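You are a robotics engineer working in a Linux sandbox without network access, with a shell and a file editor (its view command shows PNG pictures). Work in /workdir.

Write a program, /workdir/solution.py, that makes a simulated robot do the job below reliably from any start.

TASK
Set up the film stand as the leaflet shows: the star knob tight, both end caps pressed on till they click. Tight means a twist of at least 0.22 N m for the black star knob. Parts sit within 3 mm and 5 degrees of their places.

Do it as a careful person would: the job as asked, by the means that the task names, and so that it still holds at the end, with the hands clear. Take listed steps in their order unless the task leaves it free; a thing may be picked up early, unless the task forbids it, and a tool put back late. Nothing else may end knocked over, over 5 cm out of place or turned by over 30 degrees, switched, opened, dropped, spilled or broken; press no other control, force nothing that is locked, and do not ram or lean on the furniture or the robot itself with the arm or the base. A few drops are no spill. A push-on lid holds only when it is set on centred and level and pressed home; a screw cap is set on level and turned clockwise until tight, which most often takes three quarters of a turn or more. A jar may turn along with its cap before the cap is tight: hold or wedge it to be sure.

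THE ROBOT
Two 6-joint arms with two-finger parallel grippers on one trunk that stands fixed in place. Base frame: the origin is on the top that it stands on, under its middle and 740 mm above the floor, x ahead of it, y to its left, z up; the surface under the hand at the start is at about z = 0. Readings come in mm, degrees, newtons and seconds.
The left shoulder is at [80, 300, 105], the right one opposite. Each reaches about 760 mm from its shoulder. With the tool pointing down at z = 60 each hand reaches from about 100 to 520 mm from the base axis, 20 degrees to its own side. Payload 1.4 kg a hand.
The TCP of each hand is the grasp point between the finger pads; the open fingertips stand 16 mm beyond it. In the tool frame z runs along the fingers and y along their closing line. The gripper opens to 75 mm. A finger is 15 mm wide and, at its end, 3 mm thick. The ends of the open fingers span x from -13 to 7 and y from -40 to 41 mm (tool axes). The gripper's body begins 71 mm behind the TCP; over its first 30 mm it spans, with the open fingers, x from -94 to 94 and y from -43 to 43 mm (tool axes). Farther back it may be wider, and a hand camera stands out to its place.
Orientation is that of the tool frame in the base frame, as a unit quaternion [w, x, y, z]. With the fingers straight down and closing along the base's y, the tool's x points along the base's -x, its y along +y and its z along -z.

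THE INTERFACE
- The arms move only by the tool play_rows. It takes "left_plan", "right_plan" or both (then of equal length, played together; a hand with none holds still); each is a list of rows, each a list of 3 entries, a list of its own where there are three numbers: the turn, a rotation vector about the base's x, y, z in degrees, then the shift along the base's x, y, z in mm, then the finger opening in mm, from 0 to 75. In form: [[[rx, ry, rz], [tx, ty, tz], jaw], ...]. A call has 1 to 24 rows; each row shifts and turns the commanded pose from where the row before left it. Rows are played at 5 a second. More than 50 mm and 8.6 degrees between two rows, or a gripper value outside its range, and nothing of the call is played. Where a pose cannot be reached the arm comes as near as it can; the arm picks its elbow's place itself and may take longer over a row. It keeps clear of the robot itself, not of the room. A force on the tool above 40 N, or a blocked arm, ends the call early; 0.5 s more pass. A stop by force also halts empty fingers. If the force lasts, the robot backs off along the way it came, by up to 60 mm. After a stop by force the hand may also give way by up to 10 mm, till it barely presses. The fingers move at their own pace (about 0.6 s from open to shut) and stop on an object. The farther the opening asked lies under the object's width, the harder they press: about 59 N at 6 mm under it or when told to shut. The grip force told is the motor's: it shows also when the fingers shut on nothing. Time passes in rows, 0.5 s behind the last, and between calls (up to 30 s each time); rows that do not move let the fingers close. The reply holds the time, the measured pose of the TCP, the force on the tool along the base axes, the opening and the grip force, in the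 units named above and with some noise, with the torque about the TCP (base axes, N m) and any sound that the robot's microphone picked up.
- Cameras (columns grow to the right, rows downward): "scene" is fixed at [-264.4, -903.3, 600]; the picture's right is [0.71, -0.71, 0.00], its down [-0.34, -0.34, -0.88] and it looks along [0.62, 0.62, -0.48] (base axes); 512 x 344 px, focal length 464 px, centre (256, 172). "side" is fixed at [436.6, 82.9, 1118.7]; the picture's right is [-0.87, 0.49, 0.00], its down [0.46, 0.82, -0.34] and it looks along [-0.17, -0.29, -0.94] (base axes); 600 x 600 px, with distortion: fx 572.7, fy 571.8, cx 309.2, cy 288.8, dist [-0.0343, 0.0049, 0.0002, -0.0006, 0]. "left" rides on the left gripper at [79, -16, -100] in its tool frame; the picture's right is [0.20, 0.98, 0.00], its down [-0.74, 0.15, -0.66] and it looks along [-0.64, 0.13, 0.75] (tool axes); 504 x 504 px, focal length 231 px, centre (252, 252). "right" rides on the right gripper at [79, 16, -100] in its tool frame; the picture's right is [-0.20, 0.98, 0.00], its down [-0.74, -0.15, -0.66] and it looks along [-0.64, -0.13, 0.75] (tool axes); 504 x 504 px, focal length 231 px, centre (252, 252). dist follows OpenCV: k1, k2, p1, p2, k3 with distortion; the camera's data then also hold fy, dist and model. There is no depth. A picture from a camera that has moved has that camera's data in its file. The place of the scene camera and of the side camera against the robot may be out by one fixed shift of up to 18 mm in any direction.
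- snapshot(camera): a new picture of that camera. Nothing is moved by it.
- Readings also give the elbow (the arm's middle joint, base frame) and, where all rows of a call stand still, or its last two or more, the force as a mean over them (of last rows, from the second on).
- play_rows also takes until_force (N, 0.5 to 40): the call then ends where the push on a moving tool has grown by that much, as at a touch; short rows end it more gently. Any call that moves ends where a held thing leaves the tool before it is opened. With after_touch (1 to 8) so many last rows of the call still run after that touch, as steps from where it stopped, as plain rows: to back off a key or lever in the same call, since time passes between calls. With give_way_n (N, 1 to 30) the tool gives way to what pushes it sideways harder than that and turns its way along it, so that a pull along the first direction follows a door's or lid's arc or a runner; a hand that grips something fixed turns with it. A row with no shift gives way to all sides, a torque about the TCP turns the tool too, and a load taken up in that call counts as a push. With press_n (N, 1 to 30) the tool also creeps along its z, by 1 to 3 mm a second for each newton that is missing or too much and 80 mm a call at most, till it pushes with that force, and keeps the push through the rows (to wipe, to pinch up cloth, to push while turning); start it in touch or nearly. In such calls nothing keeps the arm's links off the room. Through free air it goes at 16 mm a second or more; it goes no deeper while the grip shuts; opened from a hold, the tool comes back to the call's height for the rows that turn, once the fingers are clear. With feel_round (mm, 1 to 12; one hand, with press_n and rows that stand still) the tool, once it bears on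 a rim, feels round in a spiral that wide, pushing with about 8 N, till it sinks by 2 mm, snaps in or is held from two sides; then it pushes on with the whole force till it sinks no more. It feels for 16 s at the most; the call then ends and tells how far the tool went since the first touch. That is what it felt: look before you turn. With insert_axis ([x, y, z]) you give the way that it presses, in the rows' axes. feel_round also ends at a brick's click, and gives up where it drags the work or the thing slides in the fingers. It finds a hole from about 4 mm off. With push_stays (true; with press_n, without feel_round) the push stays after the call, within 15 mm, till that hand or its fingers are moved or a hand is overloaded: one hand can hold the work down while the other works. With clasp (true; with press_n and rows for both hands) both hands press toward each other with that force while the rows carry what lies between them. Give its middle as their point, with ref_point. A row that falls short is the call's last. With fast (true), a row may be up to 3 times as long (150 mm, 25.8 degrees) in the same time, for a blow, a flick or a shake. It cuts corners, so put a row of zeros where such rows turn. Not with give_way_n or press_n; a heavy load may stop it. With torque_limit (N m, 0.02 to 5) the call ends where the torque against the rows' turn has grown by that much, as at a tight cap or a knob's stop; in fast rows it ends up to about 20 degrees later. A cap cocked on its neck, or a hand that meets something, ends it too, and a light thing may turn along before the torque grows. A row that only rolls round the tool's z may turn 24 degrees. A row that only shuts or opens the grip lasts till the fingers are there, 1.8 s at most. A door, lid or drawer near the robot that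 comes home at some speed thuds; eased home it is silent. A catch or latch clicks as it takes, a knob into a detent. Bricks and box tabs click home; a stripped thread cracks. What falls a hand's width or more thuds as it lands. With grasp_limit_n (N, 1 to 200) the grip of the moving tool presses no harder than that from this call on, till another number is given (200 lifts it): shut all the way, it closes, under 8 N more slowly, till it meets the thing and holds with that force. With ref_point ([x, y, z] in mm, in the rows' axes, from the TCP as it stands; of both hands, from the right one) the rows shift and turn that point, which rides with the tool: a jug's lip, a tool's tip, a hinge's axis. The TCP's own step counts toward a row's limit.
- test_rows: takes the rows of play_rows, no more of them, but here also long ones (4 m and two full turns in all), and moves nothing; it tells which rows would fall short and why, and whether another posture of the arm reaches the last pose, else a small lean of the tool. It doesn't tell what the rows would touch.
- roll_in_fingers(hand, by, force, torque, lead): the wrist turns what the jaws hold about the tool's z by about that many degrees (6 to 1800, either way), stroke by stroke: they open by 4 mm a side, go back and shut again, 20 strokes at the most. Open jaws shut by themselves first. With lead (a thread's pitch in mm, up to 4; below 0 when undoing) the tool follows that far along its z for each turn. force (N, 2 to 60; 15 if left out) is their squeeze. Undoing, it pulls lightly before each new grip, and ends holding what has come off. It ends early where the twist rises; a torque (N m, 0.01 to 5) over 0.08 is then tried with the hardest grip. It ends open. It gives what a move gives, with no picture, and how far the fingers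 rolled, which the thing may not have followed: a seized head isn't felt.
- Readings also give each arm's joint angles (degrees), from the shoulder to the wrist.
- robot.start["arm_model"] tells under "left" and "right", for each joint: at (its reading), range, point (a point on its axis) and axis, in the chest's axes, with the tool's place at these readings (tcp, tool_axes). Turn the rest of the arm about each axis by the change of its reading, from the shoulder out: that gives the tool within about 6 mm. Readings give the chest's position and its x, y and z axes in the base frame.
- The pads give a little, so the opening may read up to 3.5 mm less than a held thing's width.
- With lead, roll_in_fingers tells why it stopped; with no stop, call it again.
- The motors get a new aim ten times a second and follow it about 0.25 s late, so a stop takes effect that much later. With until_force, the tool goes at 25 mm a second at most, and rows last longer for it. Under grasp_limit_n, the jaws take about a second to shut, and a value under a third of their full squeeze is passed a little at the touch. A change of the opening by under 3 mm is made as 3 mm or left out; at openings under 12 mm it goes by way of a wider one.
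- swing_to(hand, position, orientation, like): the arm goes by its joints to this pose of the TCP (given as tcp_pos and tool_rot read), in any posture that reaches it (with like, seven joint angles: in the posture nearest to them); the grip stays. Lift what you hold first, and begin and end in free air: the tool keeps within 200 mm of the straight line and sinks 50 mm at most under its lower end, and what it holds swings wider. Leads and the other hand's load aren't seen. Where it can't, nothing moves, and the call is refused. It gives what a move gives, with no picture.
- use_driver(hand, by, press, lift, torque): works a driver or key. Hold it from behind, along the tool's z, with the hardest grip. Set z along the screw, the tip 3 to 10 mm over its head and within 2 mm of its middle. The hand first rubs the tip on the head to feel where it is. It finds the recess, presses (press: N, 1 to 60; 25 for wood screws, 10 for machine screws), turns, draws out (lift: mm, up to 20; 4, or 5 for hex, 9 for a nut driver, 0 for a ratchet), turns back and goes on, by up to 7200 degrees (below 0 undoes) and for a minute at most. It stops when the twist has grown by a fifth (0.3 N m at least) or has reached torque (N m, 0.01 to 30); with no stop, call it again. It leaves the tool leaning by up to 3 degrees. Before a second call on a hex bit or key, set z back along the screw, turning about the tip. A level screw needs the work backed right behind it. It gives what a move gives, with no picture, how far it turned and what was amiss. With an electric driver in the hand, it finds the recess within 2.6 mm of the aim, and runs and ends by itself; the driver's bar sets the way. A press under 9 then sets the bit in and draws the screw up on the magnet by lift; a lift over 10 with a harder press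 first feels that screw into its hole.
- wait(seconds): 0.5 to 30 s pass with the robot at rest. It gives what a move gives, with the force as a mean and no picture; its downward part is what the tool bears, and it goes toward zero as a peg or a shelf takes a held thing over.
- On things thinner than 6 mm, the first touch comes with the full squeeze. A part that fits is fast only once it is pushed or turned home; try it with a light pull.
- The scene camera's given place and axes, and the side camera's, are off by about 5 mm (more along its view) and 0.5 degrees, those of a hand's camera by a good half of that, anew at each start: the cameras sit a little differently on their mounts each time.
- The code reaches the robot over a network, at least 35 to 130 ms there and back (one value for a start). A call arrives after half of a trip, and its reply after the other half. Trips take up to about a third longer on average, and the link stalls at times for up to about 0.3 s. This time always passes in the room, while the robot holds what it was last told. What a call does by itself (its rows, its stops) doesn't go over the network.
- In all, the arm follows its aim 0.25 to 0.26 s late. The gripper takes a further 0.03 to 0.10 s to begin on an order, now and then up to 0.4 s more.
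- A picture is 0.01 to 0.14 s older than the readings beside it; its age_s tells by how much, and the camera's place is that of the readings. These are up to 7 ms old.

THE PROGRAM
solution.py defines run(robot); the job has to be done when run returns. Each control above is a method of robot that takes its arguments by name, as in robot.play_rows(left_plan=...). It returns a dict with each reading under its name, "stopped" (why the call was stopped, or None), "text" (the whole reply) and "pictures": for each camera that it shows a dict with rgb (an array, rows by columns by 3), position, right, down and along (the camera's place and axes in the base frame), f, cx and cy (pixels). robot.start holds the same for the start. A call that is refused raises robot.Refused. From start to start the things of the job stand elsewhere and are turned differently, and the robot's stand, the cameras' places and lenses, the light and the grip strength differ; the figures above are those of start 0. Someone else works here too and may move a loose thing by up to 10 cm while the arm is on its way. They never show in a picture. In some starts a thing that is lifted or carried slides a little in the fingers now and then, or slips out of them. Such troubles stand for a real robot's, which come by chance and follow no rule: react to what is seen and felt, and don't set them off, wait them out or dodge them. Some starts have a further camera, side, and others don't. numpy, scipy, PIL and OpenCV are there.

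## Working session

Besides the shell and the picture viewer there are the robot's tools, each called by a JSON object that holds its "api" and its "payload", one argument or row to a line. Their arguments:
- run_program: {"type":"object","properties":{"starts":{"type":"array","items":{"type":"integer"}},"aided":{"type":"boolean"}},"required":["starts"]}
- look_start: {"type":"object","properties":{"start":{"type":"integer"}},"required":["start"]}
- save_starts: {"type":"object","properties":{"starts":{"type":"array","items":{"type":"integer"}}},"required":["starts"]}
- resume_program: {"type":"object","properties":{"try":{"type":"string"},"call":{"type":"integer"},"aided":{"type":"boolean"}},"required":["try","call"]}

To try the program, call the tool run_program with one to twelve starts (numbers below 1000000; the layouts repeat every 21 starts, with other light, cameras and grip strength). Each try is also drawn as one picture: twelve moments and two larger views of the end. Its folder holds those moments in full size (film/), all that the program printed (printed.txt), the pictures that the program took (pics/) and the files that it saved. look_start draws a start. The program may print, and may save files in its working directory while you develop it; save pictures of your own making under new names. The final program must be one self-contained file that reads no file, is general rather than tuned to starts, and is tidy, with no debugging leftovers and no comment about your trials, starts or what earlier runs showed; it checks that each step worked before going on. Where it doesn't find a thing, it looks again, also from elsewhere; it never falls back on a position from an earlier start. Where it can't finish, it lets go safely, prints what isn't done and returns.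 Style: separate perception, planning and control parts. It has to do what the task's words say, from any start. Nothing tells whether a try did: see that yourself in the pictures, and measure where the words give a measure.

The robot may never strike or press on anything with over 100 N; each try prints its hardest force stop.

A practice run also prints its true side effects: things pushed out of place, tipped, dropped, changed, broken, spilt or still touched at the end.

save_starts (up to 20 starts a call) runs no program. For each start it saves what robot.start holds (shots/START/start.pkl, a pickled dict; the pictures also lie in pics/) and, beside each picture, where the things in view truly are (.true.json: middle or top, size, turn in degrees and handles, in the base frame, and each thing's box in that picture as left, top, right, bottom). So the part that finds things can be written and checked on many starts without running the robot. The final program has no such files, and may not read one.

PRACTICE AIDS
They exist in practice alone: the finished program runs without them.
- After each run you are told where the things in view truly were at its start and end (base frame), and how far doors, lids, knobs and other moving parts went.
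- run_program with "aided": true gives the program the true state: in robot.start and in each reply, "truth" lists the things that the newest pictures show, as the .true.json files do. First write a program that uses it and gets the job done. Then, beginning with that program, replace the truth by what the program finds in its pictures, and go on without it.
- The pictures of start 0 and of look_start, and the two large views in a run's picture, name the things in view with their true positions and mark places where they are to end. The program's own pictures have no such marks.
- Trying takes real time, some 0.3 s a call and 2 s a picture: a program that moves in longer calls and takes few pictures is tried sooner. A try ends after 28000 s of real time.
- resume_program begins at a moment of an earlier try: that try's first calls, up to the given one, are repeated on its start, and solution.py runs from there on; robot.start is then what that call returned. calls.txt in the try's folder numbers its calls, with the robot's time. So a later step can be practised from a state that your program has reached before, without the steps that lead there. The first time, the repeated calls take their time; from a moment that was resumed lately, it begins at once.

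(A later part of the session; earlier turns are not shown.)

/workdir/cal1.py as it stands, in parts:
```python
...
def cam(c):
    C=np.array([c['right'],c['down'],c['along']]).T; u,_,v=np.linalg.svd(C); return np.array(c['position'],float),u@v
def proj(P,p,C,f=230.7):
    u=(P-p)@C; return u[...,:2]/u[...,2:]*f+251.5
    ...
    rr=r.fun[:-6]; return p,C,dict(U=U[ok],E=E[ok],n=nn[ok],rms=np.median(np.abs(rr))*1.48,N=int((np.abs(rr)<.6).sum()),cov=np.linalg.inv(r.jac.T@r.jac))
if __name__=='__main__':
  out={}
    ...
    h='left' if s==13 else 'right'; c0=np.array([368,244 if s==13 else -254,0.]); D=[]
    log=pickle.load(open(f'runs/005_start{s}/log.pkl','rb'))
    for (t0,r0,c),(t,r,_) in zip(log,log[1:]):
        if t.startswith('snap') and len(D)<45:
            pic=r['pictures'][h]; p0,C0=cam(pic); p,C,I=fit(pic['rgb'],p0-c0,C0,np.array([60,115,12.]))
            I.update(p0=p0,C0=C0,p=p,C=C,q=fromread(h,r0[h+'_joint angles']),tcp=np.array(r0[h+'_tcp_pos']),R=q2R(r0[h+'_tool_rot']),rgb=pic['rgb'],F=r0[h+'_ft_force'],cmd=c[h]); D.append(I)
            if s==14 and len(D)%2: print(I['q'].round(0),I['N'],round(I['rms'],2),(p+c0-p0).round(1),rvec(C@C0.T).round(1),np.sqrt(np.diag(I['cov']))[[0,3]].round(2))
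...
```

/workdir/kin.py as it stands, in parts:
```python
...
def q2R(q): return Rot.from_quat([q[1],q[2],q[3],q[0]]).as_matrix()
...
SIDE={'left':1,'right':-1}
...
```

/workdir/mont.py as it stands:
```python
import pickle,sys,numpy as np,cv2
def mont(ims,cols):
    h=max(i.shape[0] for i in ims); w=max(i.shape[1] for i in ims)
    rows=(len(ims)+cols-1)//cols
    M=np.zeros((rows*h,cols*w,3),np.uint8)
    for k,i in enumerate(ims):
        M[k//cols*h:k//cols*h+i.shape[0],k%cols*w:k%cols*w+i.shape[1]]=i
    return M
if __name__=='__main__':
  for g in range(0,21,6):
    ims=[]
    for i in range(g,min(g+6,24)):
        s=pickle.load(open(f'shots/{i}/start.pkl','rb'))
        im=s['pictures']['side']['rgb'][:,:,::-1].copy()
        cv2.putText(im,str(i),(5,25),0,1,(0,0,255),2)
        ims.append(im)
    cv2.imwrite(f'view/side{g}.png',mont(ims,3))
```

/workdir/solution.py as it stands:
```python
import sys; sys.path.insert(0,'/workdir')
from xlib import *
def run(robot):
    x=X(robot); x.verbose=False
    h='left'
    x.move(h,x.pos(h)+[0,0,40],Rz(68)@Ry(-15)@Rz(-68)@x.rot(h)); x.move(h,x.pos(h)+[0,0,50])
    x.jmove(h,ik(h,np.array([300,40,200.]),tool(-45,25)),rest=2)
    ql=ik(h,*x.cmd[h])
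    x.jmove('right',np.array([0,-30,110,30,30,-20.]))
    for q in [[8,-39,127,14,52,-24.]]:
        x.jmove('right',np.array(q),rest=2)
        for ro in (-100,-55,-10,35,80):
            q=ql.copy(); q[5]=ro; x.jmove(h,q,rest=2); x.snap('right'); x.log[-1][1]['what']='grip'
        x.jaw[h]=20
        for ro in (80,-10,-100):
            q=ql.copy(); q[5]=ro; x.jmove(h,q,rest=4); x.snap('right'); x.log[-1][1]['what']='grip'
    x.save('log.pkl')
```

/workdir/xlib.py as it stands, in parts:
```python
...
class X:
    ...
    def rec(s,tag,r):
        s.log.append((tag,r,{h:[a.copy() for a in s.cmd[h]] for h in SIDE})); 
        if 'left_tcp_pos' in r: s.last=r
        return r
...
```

View /workdir/view/a.png

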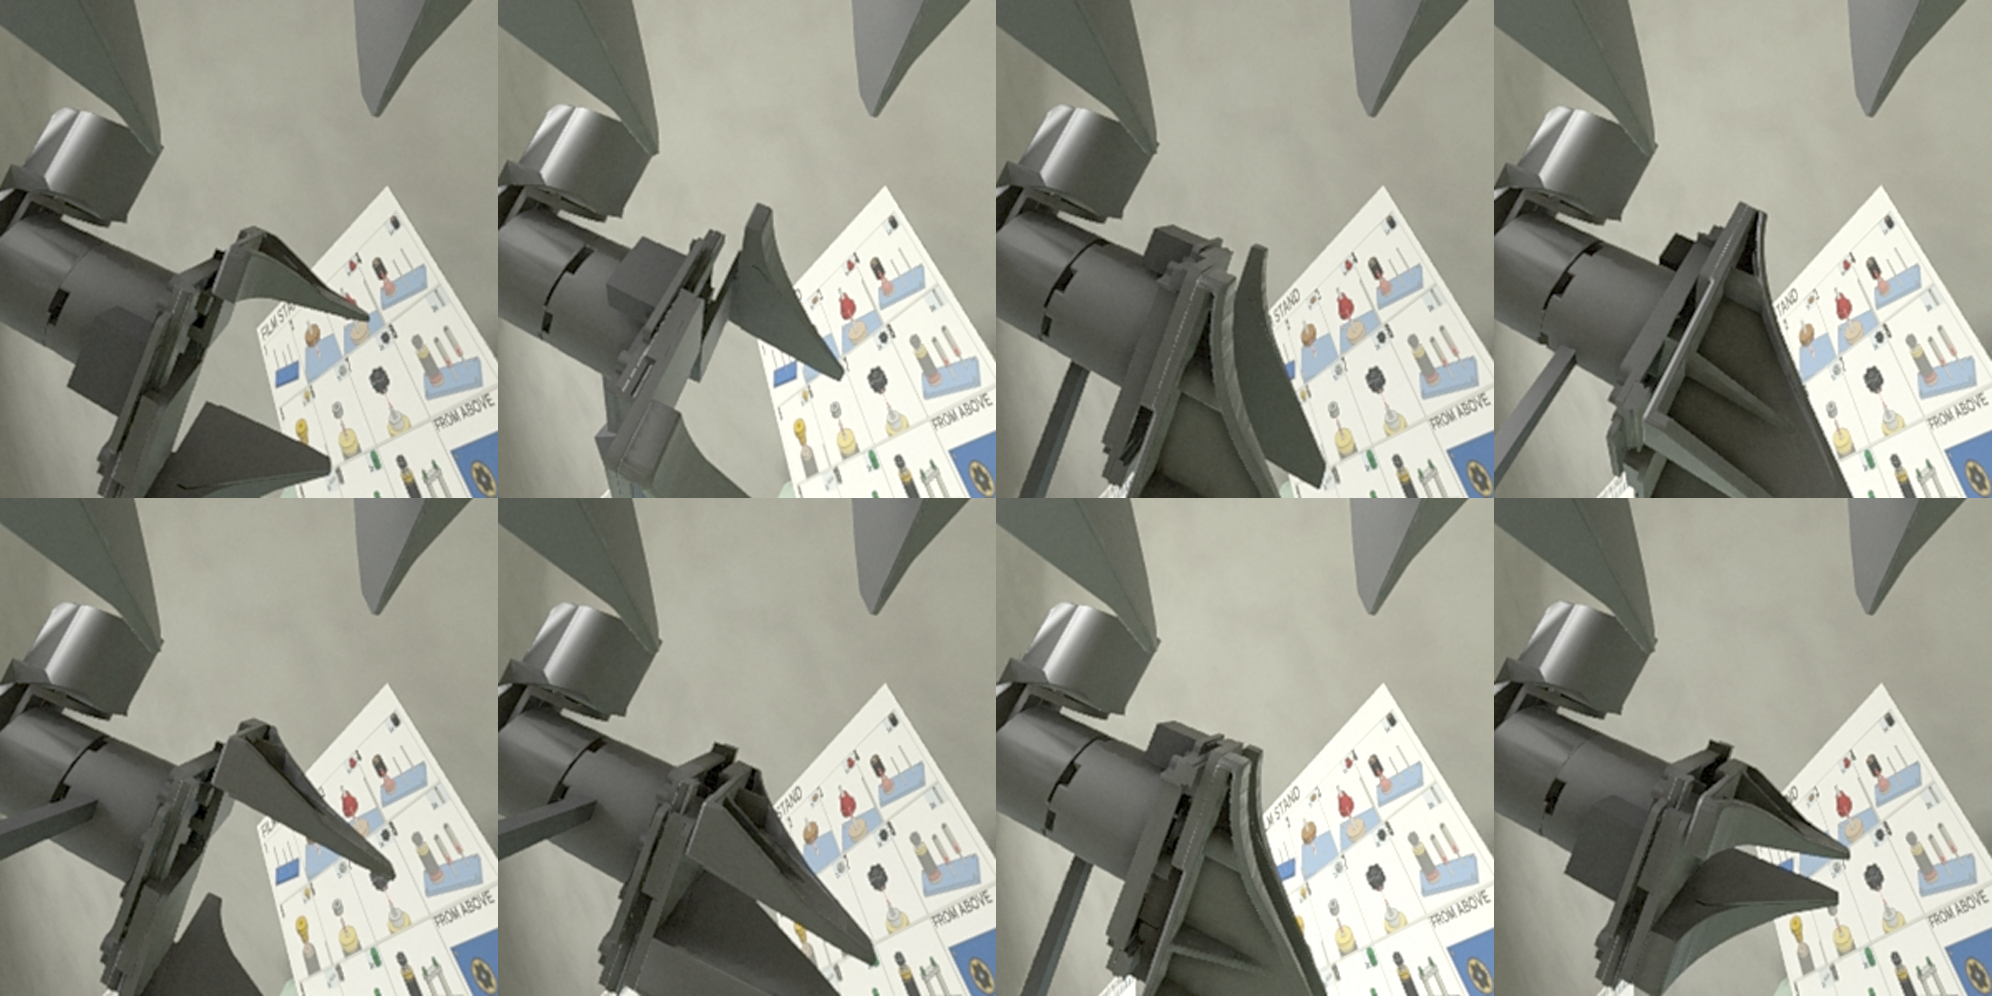

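```bash
cd /workdir; cat > rect.py <<'E'
import pickle,cv2
from xlib import *
from cal1 import cam,proj
from mont import mont
def rect(pic,p,R,y,k=3.6):
    xs,zs=np.meshgrid(np.arange(-110,110,1/k),np.arange(-130,30,1/k)); P=np.stack([xs,0*xs+y,zs],-1)@R.T+p
    uv=proj(P,*cam(pic)).astype(np.float32); im=cv2.remap(((pic['rgb'][:,:,::-1]/255)**.55*255).astype(np.uint8),uv[...,0],uv[...,1],cv2.INTER_CUBIC)
    for x in range(-100,110,20): cv2.line(im,(int((x+110)*k),0),(int((x+110)*k),999),(0,0,255) if x==0 else (255,200,0),1); cv2.putText(im,str(x),(int((x+110)*k)+2,12),0,.45,(0,255,255))
    for z in range(-120,30,20): cv2.line(im,(0,int((z+130)*k)),(999,int((z+130)*k)),(0,0,255) if z==0 else (255,200,0),1); cv2.putText(im,str(z),(2,int((z+130)*k)-2),0,.45,(0,255,255))
    return im
if __name__=='__main__':
  ims=[]
  log=pickle.load(open('runs/008_start13/log.pkl','rb')); S=[(a[1],b[1]['pictures']['right']) for a,b in zip(log,log[1:]) if b[0].startswith('snap')]
  for k,y in ((2,-37.5),(6,0)):
    r,pic=S[k]; p,R=np.array(r['left_tcp_pos']),q2R(r['left_tool_rot']); c=R.T@(pic['position']-p); print(c); ims.append(rect(pic,p,R,-np.sign(c[1])*abs(y)))
  for s,h in ((14,'right'),(13,'left')):
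    log=pickle.load(open(f'runs/005_start{s}/log.pkl','rb')); S=[(a[1],b[1]['pictures'][h]) for a,b in zip(log,log[1:]) if b[0].startswith('snap')]
    r,pic=S[-5]; p,R=np.array(r[h+'_tcp_pos']),q2R(r[h+'_tool_rot']); ims.append(rect(pic,p,R,37.5*SIDE[h]))
  cv2.imwrite('view/a.png',mont(ims,2))
E
python3 rect.py
```

```text
[-151.999988   -226.68824257  -21.30549989]
[-147.78638685 -230.51273468  -21.2678868 ]
```

View /workdir/view/a.png

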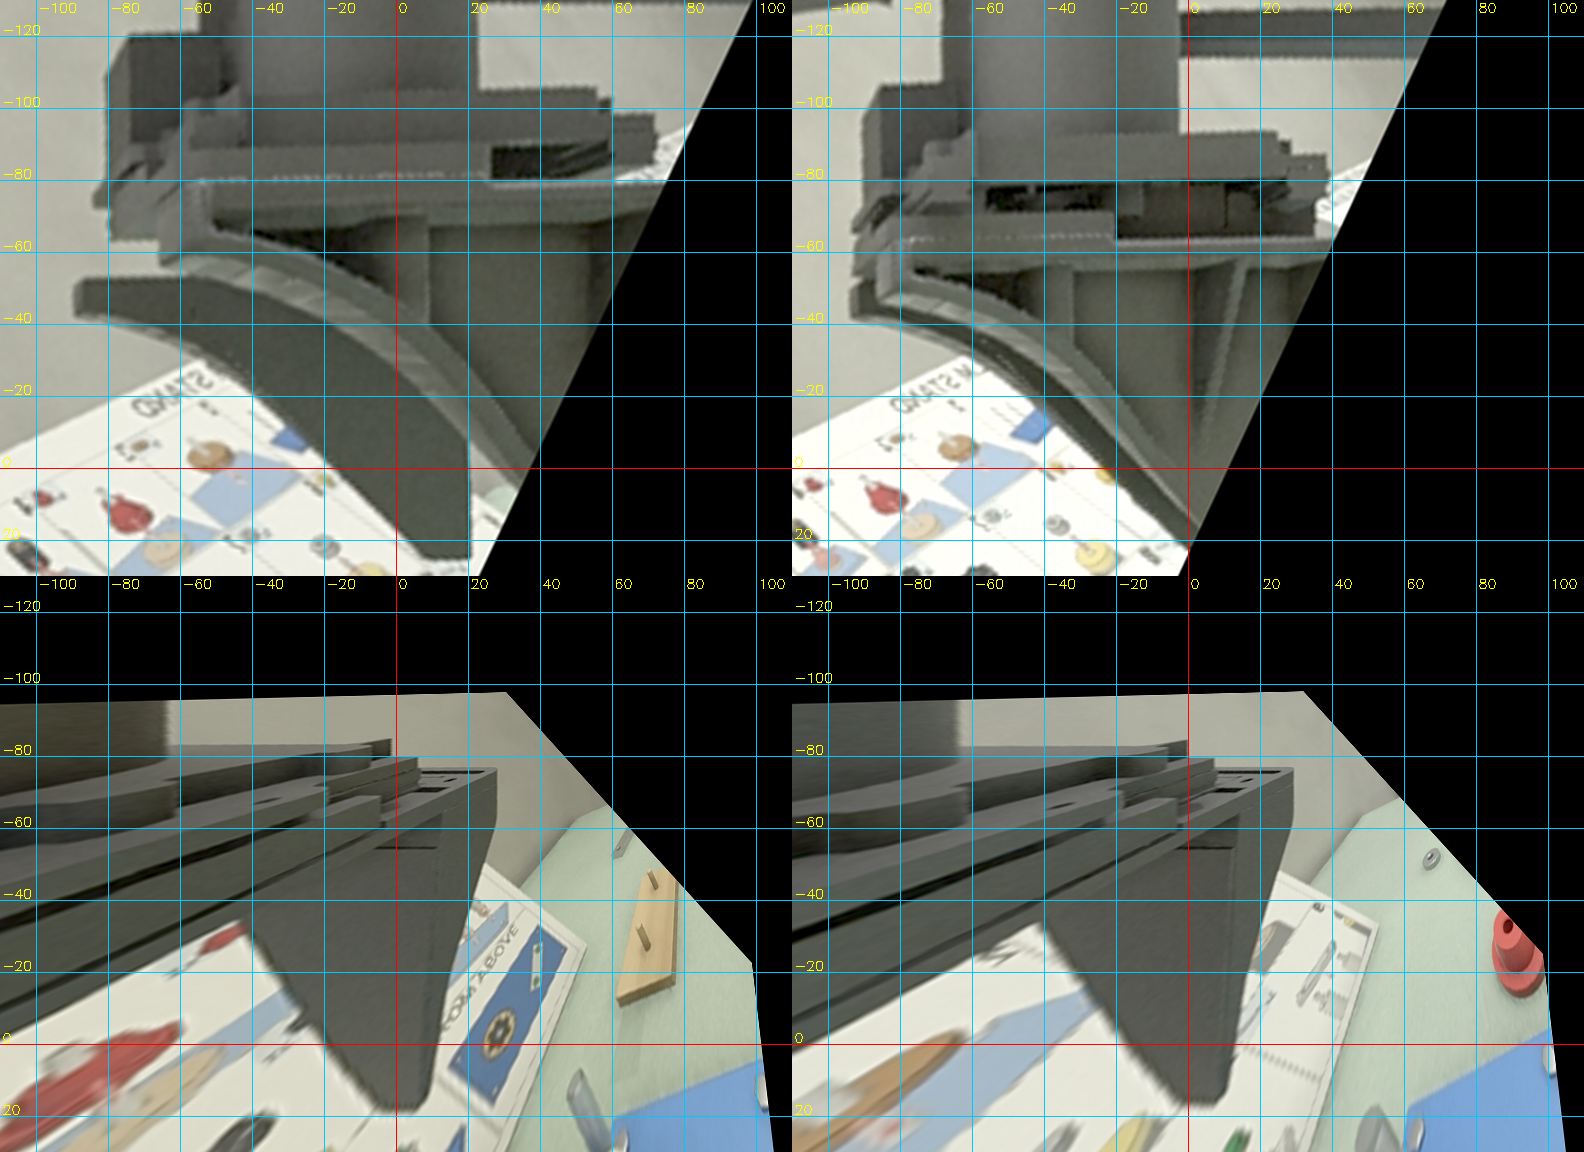

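```bash
cd /workdir
python3 - <<'E'
import pickle,cv2
from xlib import *
from cal1 import cam,proj
from mont import mont
ims=[]
for s,h,k in ((14,'right',-5),(14,'right',-3)):
    log=pickle.load(open(f'runs/005_start{s}/log.pkl','rb')); S=[(a[1],b[1]['pictures'][h]) for a,b in zip(log,log[1:]) if b[0].startswith('snap')]
    r,pic=S[k]; im=cv2.resize(((pic['rgb'][190:400,60:470,::-1]/255)**.5*255).astype(np.uint8),None,fx=4,fy=4,interpolation=cv2.INTER_CUBIC)
    for u in range(60,470,20): cv2.putText(im,str(u),((u-60)*4,12),0,.4,(0,0,255)); cv2.line(im,((u-60)*4+2,14),((u-60)*4+2,24),(0,0,255))
    for v in range(200,400,20): cv2.putText(im,str(v),(0,(v-190)*4+6),0,.4,(0,0,255))
    ims.append(im)
cv2.imwrite('view/a.png',mont(ims,1))
E
```

```text
(no output)
```

View /workdir/view/a.png

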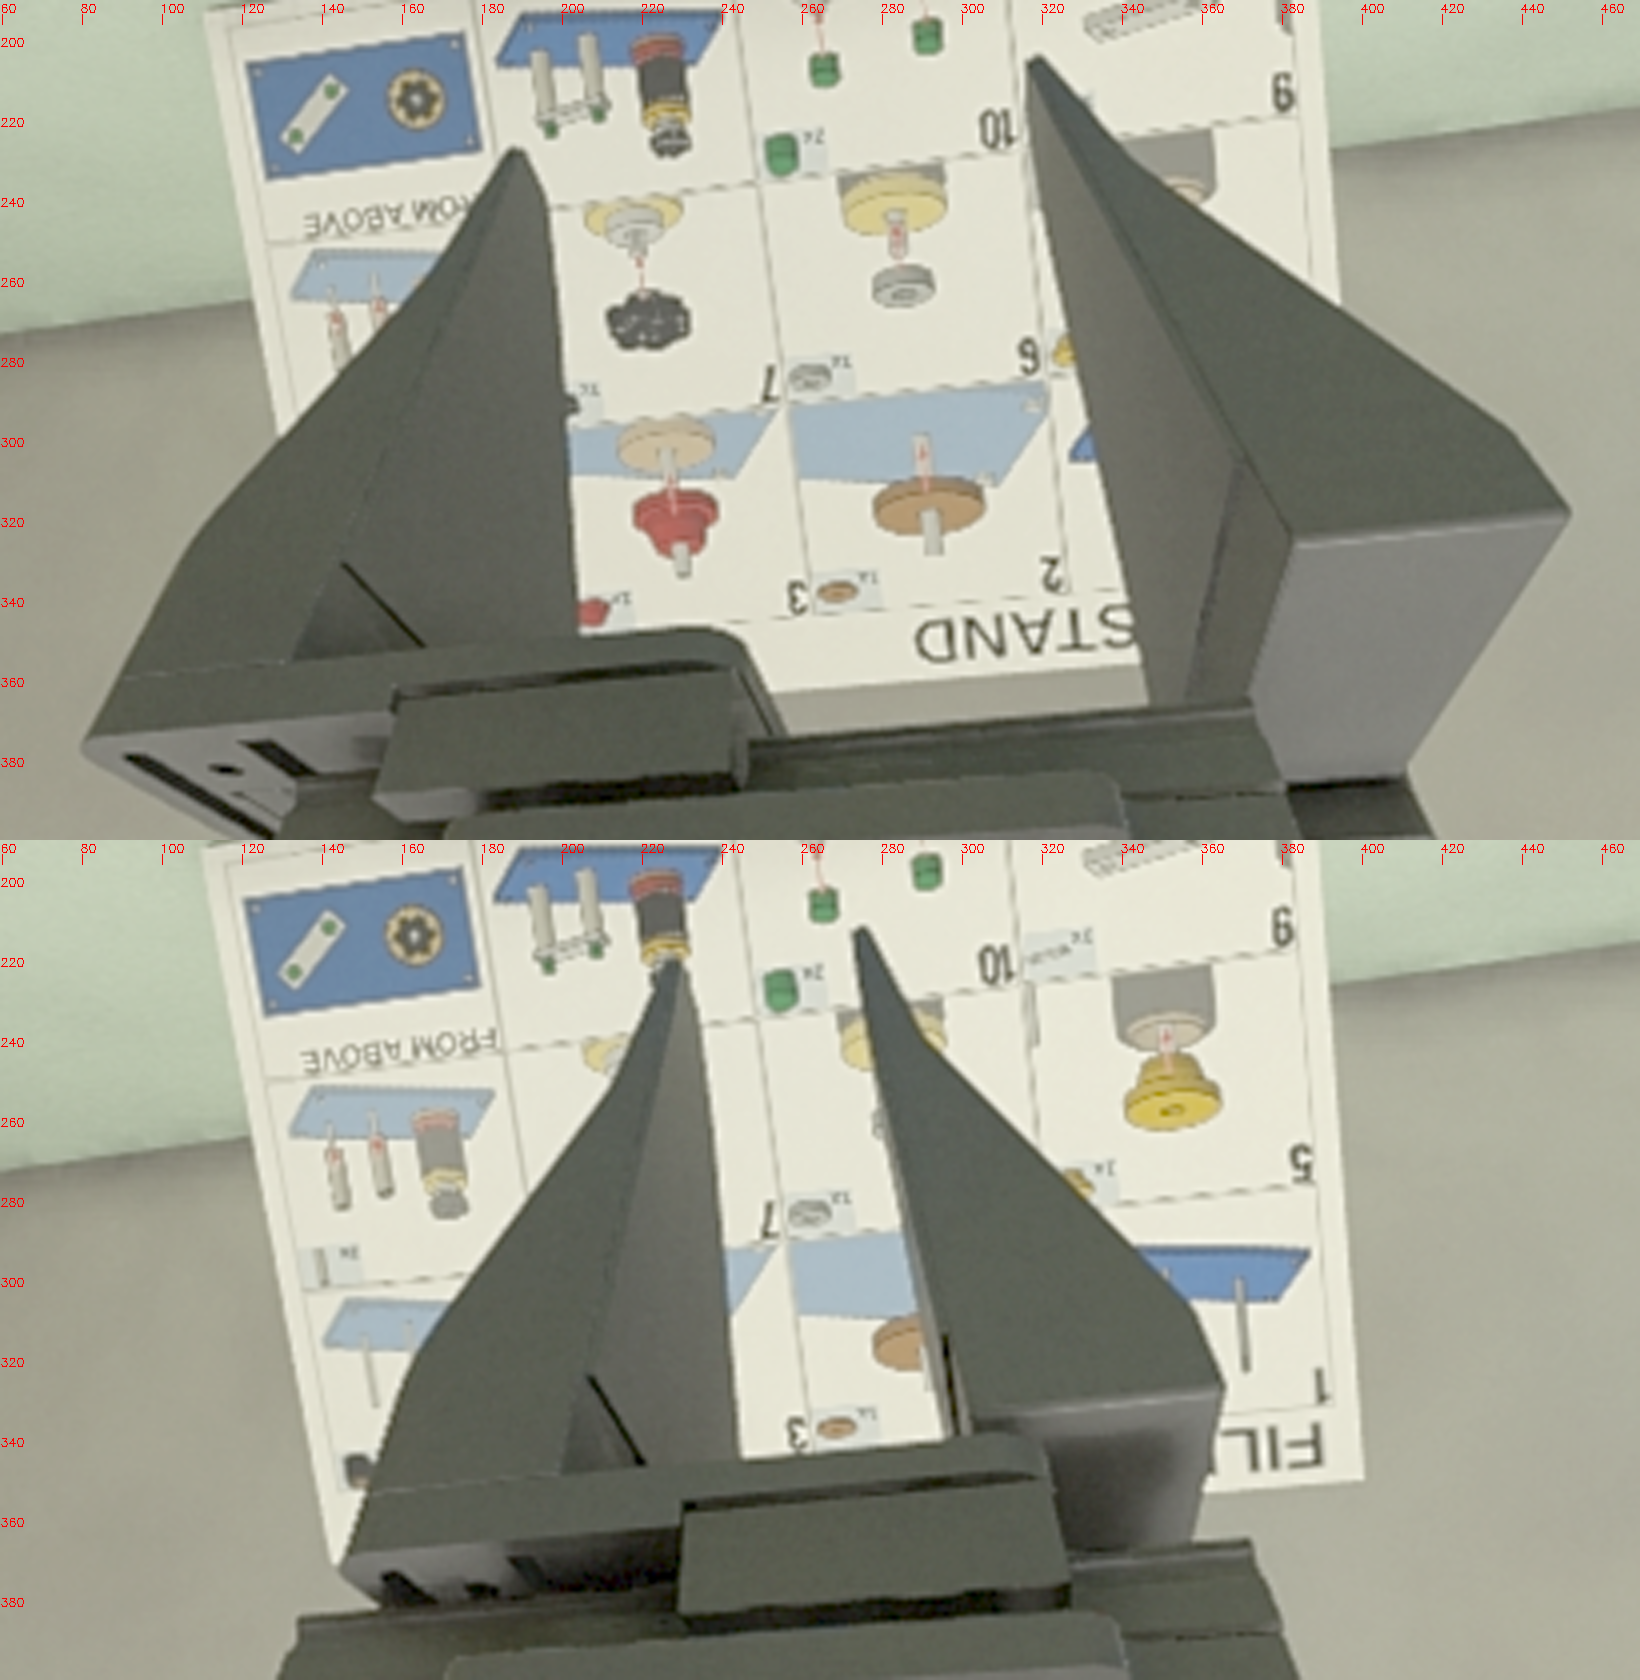

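```bash
cd /workdir; df -h . | tail -1; mkdir -p src; cat > src/s1_geometry.py <<'E'
"""Sets up the film stand as its leaflet shows.

Units are millimetres, degrees, newtons and seconds; a pose is a 4 x 4 matrix.
The file has six parts: geometry, models, perception, planning, control and the task.
"""
import itertools
from dataclasses import dataclass, field

import cv2
import numpy as np
from scipy import ndimage
from scipy.spatial import ConvexHull
from scipy.spatial.transform import Rotation


# ======================================================================================
# Geometry and the arms' kinematics
# ======================================================================================

UP = np.array([0.0, 0.0, 1.0])


def vec(*values):
    return np.array(values, float)


def norm(v):
    return np.linalg.norm(v, axis=-1)


def wrap(angle, period=360.0):
    return (angle + period / 2) % period - period / 2


def heading(v):
    return np.degrees(np.arctan2(v[1], v[0]))


def direction(yaw):
    return vec(np.cos(np.radians(yaw)), np.sin(np.radians(yaw)), 0)


def angle_between(a, b):
    return np.degrees(np.arccos(np.clip(a @ b / (norm(a) * norm(b)), -1, 1)))


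def shift(x, y=None, z=None):
    pose = np.eye(4)
    pose[:3, 3] = x if y is None else (x, y, z)
    return pose


def turn(axis, angle):
    """A rotation about the x (0), y (1) or z (2) axis; many at once for many angles."""
    a = np.radians(angle)
    pose = np.zeros(np.shape(a) + (4, 4))
    i, j = (axis + 1) % 3, (axis + 2) % 3
    pose[..., axis, axis] = pose[..., 3, 3] = 1
    pose[..., i, i] = pose[..., j, j] = np.cos(a)
    pose[..., j, i] = np.sin(a)
    pose[..., i, j] = -np.sin(a)
    return pose


def inverse(pose):
    out = np.eye(4)
    out[:3, :3] = pose[:3, :3].T
    out[:3, 3] = -pose[:3, 3] @ pose[:3, :3]
    return out


def apply(pose, points):
    return points @ np.swapaxes(pose[..., :3, :3], -1, -2) + (
        pose[:3, 3] if pose.ndim == 2 else pose[..., None, :3, 3])


def nudge(pose, step):
    """Shifts a pose by step[:3] and turns it about its origin by the vector step[3:]."""
    out = pose.copy()
    out[:3, :3] = cv2.Rodrigues(np.radians(np.asarray(step[3:], float)))[0] @ pose[:3, :3]
    out[:3, 3] += step[:3]
    return out


def difference(pose, start):
    """The step that nudges start onto pose."""
    spin = Rotation.from_matrix(pose[:3, :3] @ start[:3, :3].T).as_rotvec(degrees=True)
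    return np.r_[pose[:3, 3] - start[:3, 3], spin]


def raised(pose, height):
    return shift(0, 0, height) @ pose


def spread(*sigmas):
    return np.diag(np.square(vec(*sigmas)))


HANDS = {"left": 1, "right": -1}
UPPER_ARM, FOREARM, WRIST = 264.0, vec(245, 0, 60), 74.0
TCP_FROM_WRIST = vec(44, 0, 166.4)
POINTING_DOWN = np.diag([-1.0, 1.0, -1.0, 1.0])
JOINT_LIMITS = {
    "left": (vec(-173, -88, 2, -88, -88, -118), vec(148, 118, 175, 88, 88, 118)),
    "right": (vec(-148, -88, 2, -88, -88, -118), vec(173, 118, 175, 88, 88, 118)),
}
CAMERA_MOUNT = {
    "left": nudge(np.eye(4), (78.7, -16.4, -99.5, -34.35, -27.99, 74.68)),
    "right": nudge(np.eye(4), (78.7, 16.4, -99.5, -29.5, -36.27, 96.8)),
}


def arm_base(hand):
    return vec(60, 300 * HANDS[hand], 105)


def bearing(hand, point):
    return heading(point - arm_base(hand))


def tool_pose(point, yaw, tilt):
    """The tool at a point, its closing line level, its fingers leaning by tilt toward yaw."""
    return shift(point) @ turn(2, yaw) @ turn(1, -tilt) @ POINTING_DOWN


def link_poses(hand, joints):
    """Poses of the upper arm, forearm, wrist and tool; the joints may be many sets."""
    q = np.moveaxis(np.asarray(joints, float), -1, 0)
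    upper = shift(arm_base(hand)) @ turn(2, q[0]) @ shift(20, 0, 0) @ turn(1, q[1])
    fore = upper @ shift(0, 0, UPPER_ARM) @ turn(1, q[2] - 90)
    wrist = fore @ shift(FOREARM) @ turn(1, q[3] - 90) @ shift(0, 0, -WRIST)
    tool = wrist @ turn(0, q[4]) @ turn(2, q[5]) @ POINTING_DOWN @ shift(TCP_FROM_WRIST)
    return upper, fore, wrist, tool


def forward(hand, joints):
    return link_poses(hand, joints)[3]


def solve_joints(hand, poses, margin=0.0):
    """The joints for one pose or many; NaN where a joint would come within margin of its end."""
    rot = poses[..., :3, :3]
    wrist = poses[..., :3, 3] - rot @ TCP_FROM_WRIST - arm_base(hand)
    yaw = np.degrees(np.arctan2(wrist[..., 1], wrist[..., 0]))
    m = turn(2, -yaw)[..., :3, :3] @ rot @ POINTING_DOWN[:3, :3]
    pitch = np.arctan2(m[..., 0, 2], m[..., 2, 2])
    out = norm(wrist[..., :2]) - 20 + WRIST * np.sin(pitch)
    up = wrist[..., 2] + WRIST * np.cos(pitch)
    fore = norm(FOREARM)
    cosine = (out ** 2 + up ** 2 - UPPER_ARM ** 2 - fore ** 2) / (2 * UPPER_ARM * fore)
    bend = np.arccos(np.where(np.abs(cosine) < np.cos(np.radians(5 * max(margin, 0))), cosine, np.nan))
    shoulder = np.arctan2(out, up) - np.arctan2(fore * np.sin(bend), UPPER_ARM + fore * np.cos(bend))
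    elbow = bend + np.arctan2(FOREARM[2], FOREARM[0])
    joints = np.degrees(np.stack([
        np.radians(yaw), shoulder, elbow, pitch + np.pi - shoulder - elbow,
        np.arcsin(np.clip(-m[..., 1, 2], -1, 1)), np.arctan2(m[..., 1, 0], m[..., 1, 1])], -1))
    low, high = JOINT_LIMITS[hand]
    valid = np.all((joints > low + margin) & (joints < high - margin), -1)
    return np.where(valid[..., None], joints, np.nan)
E
cat > fing.py <<'E'
import pickle,cv2,numpy as np
exec(open('src/s1_geometry.py').read())
from scipy.optimize import least_squares
from scipy.ndimage import map_coordinates,gaussian_filter1d
from scipy.sparse import lil_matrix
from kin import q2R
def given(pic,r,h):
    C=np.array([pic['right'],pic['down'],pic['along']]).T; u,_,v=np.linalg.svd(C); T=np.eye(4); T[:3,:3]=u@v; T[:3,3]=pic['position']
    W=np.eye(4); W[:3,:3]=q2R(r[h+'_tool_rot']); W[:3,3]=r[h+'_tcp_pos']; return inverse(W)@T
obs=[];G=[]
for i in range(40):
    s=pickle.load(open(f'shots/{i}/start.pkl','rb'))
    for h in HANDS: obs.append((len(G),h,s[h+'_gripper_width'],s['pictures'][h]['rgb'])); G.append(difference(given(s['pictures'][h],s,h),CAMERA_MOUNT[h]))
for s,h in ((13,'left'),(14,'right'),(20,'right'),(35,'right')):
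    log=pickle.load(open(f'runs/005_start{s}/log.pkl','rb')); S=[(a[1],b[1]['pictures'][h]) for a,b in zip(log,log[1:]) if b[0].startswith('snap')]
    for r,p in S[-5:-1]: obs.append((2*s+(h=='right'),h,r[h+'_gripper_width'],p['rgb']))
V0=np.array([(-38,0,-24),(-7,0,13.5),(-3,0,16),(5.5,0,16),(5.5,1.7,16),(8,6,-4),(11,22,-48),(12,24,-60.)])
SEG=[(0,1,24,.15,.9),(1,2,2,.3,.7),(2,3,3,.25,.75),(3,4,1,.5,.5),(4,5,12,.15,.85),(5,6,20,.15,.9),(6,7,5,.3,.8)]
def pts(V,jaw):
    P=[];T=[]
    for sg in (1,-1):
        W=V*[1,sg,1]+[0,sg*jaw/2,0]
        for a,b,n,t0,t1 in SEG:
            t=np.linspace(t0,t1,n)[:,None]; P.append(W[a]+(W[b]-W[a])*t); T.append(np.tile((W[b]-W[a])*sg,(n,1)))
    return np.concatenate(P),np.concatenate(T)
def proj(P,M): u=apply(inverse(M),P); return u[:,:2]/u[:,2:]*230.7+251.5
V=V0.copy(); D=np.zeros((80,6))
for it,L in enumerate((12,8,4,2.5,1.5,1.5)):
    C=[]
    for k,h,jaw,rgb in obs:
        P,T=pts(V,jaw); M=nudge(CAMERA_MOUNT[h],D[k]); uv=proj(P,M); t=proj(P+T*.01,M)-uv; t/=norm(t)[:,None]; n=np.c_[t[:,1],-t[:,0]]
        s=np.arange(-L-3,L+3.01,.25); S=uv[:,None]+n[:,None]*s[None,:,None]; Y=rgb.astype(np.float32).mean(2)
        pr=map_coordinates(Y,[S[...,1],S[...,0]],order=1); g=gaussian_filter1d(pr,3,axis=1,order=1)
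        if it==0 and k==0: print(g.max(1).mean(),g.min(1).mean())
        g=-g; g[:,:12]=0; g[:,-12:]=0; g=np.abs(g) if False else g*SG if 'SG' in dir() else g
        if it==0 and k==0 and g.max(1).mean()<-g.min(1).mean(): SG=-1; g=-g
        i=np.arange(len(P)); j=g.argmax(1).clip(1,len(s)-2); a,b,c=g[i,j-1],g[i,j],g[i,j+1]; d=s[j]+.25*np.clip(.5*(a-c)/(a-2*b+c-1e-9),-1,1)
        C.append((uv+n*d[:,None],n,np.clip((b-1)/2,0,1)))
    def res(x):
        V=V0+x[:24].reshape(-1,3); D=x[24:].reshape(-1,6); r=[]
        for (k,h,jaw,rgb),(E,n,w) in zip(obs,C): r.append(((proj(pts(V,jaw)[0],nudge(CAMERA_MOUNT[h],D[k]))-E)*n).sum(1)*w)
        pw=np.ones((8,3))*.3; pw[:4,1]=30; pw[3,2]=1
        return np.r_[np.concatenate(r),x[:24]*pw.ravel(),(D*[.2,.2,.2,1,1,1]).ravel()]
    N=len(C[0][0]); Sp=lil_matrix((N*len(obs)+504,504),dtype=int)
    for o,(k,*_) in enumerate(obs): Sp[o*N:o*N+N,:24]=1; Sp[o*N:o*N+N,24+6*k:30+6*k]=1
    for j in range(504): Sp[N*len(obs)+j,j]=1
    r=least_squares(res,np.r_[(V-V0).ravel(),D.ravel()],jac_sparsity=Sp,loss='soft_l1',f_scale=max(.3,L/6),max_nfev=12,x_scale='jac')
    V=V0+r.x[:24].reshape(-1,3); D=r.x[24:].reshape(-1,6); f=r.fun[:-504]; print(L,np.median(np.abs(f[f!=0]))*1.48)
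print(V.round(2)); G=np.array(G)
for k in (0,1): print('mean',D[k::2].mean(0).round(2),'std',D[k::2].std(0).round(2),'given std',G[k::2].std(0).round(2),'corr',[round(np.corrcoef(D[k::2,j],G[k::2,j])[0,1],2) for j in range(6)])
print(np.median(f.reshape(len(obs),N),0).round(1)); print(D[[26,29,41,71]].round(1))
E
time python3 fing.py
```

```text
/dev/vda        252G  2.1G   80G   3% /
7.561056 -1.3291922
12 0.5144153177969554
8 0.23441675010047708
4 0.14157831544092392
2.5 0.11945403464625967
1.5 0.11239803375909212
1.5 0.11454444616858861
[[-40.77   0.1  -23.56]
 [ -7.18  -0.    13.14]
 [ -4.36  -0.    15.73]
 [  5.87   0.    15.6 ]
 [  6.01   2.66  16.12]
 [  6.12   7.48 -11.3 ]
 [  6.01  24.07 -50.54]
 [ 14.2   22.58 -56.45]]
mean [ 0.22 -0.28 -0.13 -0.08 -0.01  0.06] std [2.39 1.71 2.24 0.2  0.18 0.17] given std [0.98 1.13 0.42 0.07 0.08 0.09] corr [np.float64(-0.26), np.float64(-0.13), np.float64(-0.04), np.float64(0.25), np.float64(-0.1), np.float64(0.09)]
mean [-0.06 -0.24  0.42  0.01  0.09  0.05] std [2.35 1.91 2.14 0.57 0.42 0.18] given std [0.3  0.26 0.26 0.08 0.07 0.07] corr [np.float64(0.15), np.float64(0.14), np.float64(0.2), np.float64(0.17), np.float64(0.34), np.float64(0.12)]
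[ 0.1  0.1  0.   0.   0.  -0.  -0.  -0.  -0.  -0.  -0.   0.  -0.   0.
  0.1  0.  -0.   0.   0.   0.   0.   0.   0.   0.   0.   0.   0.   0.
 -0.   0.   0.   0.   0.   0.  -0.   0.   0.   0.   0.   0.   0.   0.
  0.   0.   0.   0.   0.  -0.  -0.   0.   0.  -0.   0.   0.   0.  -0.
  0.   0.   0.   0.  -0.   0.   0.   0.   0.   0.   0.   0.1  0.   0.
  0.  -0.  -0.  -0.  -0.  -0.  -0.  -0.  -0.  -0.  -0.  -0.  -0.   0.
  0.  -0.  -0.  -0.   0.   0.   0.  -0.  -0.  -0.  -0.   0.   0.  -0.
 -0.  -0.   0.  -0.  -0.  -0.   0.   0.  -0.   0.   0.   0.   0.  -0.
 -0.   0.  -0.   0.   0.   0.   0.   0.   0.   0.   0.  -0.  -0.  -0.
  0.  -0.   0.   0.   0.   0.   0.   0. ]
[[-2.   2.2 -1.7  0.3  0.2 -0. ]
 [-0.8 -1.2 -0.5  0.  -0.2 -0.2]
 [-1.4 -2.3  1.2 -0.3 -0.2  0.1]
 [ 1.3  1.2  0.9  0.1  0.1  0.1]]
real	0m48.291s
user	0m58.137s
sys	0m0.308s
```

```bash
cd /workdir
python3 - <<'E'
import pickle,cv2,numpy as np
from mont import mont
ims=[]
for s in (13,14,20,35):
    L=[list(r['pictures'].values())[0]['rgb'] for t,r,c in pickle.load(open(f'runs/005_start{s}/log.pkl','rb')) if t.startswith('snap')]
    o=[]
    for im in L[::6]:
        l=np.log(cv2.GaussianBlur(im[:200].astype(np.float32),(0,0),1)+4); g=l[...,1]-(l[...,0]+l[...,2])/2; w=(l[...,0]-l[...,2])/2
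        m=(g>.1)&(g<.35)&(abs(w)<.2); o.append(f'{np.median(g[m]):.3f},{np.median(w[m]):.3f},{np.median(im[:200][m][:,1]):.0f}')
    print(s,' '.join(o),'noise',np.std((L[0][:40,:40].astype(float)-cv2.GaussianBlur(L[0].astype(float),(0,0),2)[:40,:40])@np.array([[1,1,1],[-1,2,-1],[1,0,-1]]).T/[3,2,2],axis=(0,1)).round(2))
F=[cv2.imread(f)[:,:,::-1] for f in ['runs/006_start0/pics/006_right.png','runs/006_start13/pics/019_left.png','runs/005_start14/pics/020_right.png','runs/005_start35/pics/050_right.png'] if cv2.imread(f) is not None]
import glob
F=[cv2.imread(sorted(glob.glob(d+'/pics/*t.png'))[k])[:,:,::-1] for d,k in (('runs/006_start0',4),('runs/006_start13',8),('runs/005_start14',14),('runs/005_start35',30))]
A=[];B=[]
for im in F:
    l=np.log(cv2.GaussianBlur(im.astype(np.float32),(0,0),.8)+4); g=l[...,1]-(l[...,0]+l[...,2])/2; w=(l[...,0]-l[...,2])/2
    A.append(im[:330,:,::-1]); B.append(np.dstack([128-w*500,g*800,128+w*500]).clip(0,255).astype(np.uint8)[:330])
cv2.imwrite('view/a.png',mont(A+B,4))
E
```

```text
13 0.146,0.032,155 0.145,0.032,151 0.146,0.033,147 0.145,0.033,154 0.144,0.033,165 0.150,0.036,148 0.148,0.035,125 0.145,0.034,175 0.147,0.033,153 noise [7.85 2.81 0.82]
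14 0.167,0.066,147 0.161,0.068,142 0.165,0.069,142 0.158,0.061,154 0.158,0.060,160 0.160,0.062,163 0.157,0.060,149 0.159,0.060,156 0.160,0.060,155 noise [1.22 0.54 0.3 ]
20 0.172,0.032,125 0.164,0.032,122 0.170,0.033,99 0.168,0.030,129 0.168,0.030,129 0.170,0.029,148 0.167,0.028,134 0.167,0.029,140 0.171,0.030,134 noise [1.62 0.77 0.45]
35 0.154,-0.032,121 0.148,-0.035,107 0.152,-0.033,97 0.148,-0.037,118 0.147,-0.037,131 0.151,-0.038,114 0.145,-0.040,125 0.147,-0.036,123 0.148,-0.041,132 noise [1.26 0.66 0.36][ WARN:0@0.311] global loadsave.cpp:275 findDecoder imread_('runs/006_start0/pics/006_right.png'): can't open/read file: check file path/integrity
[ WARN:0@0.312] global loadsave.cpp:275 findDecoder imread_('runs/006_start13/pics/019_left.png'): can't open/read file: check file path/integrity
[ WARN:0@0.312] global loadsave.cpp:275 findDecoder imread_('runs/005_start14/pics/020_right.png'): can't open/read file: check file path/integrity
[ WARN:0@0.312] global loadsave.cpp:275 findDecoder imread_('runs/005_start35/pics/050_right.png'): can't open/read file: check file path/integrity
```

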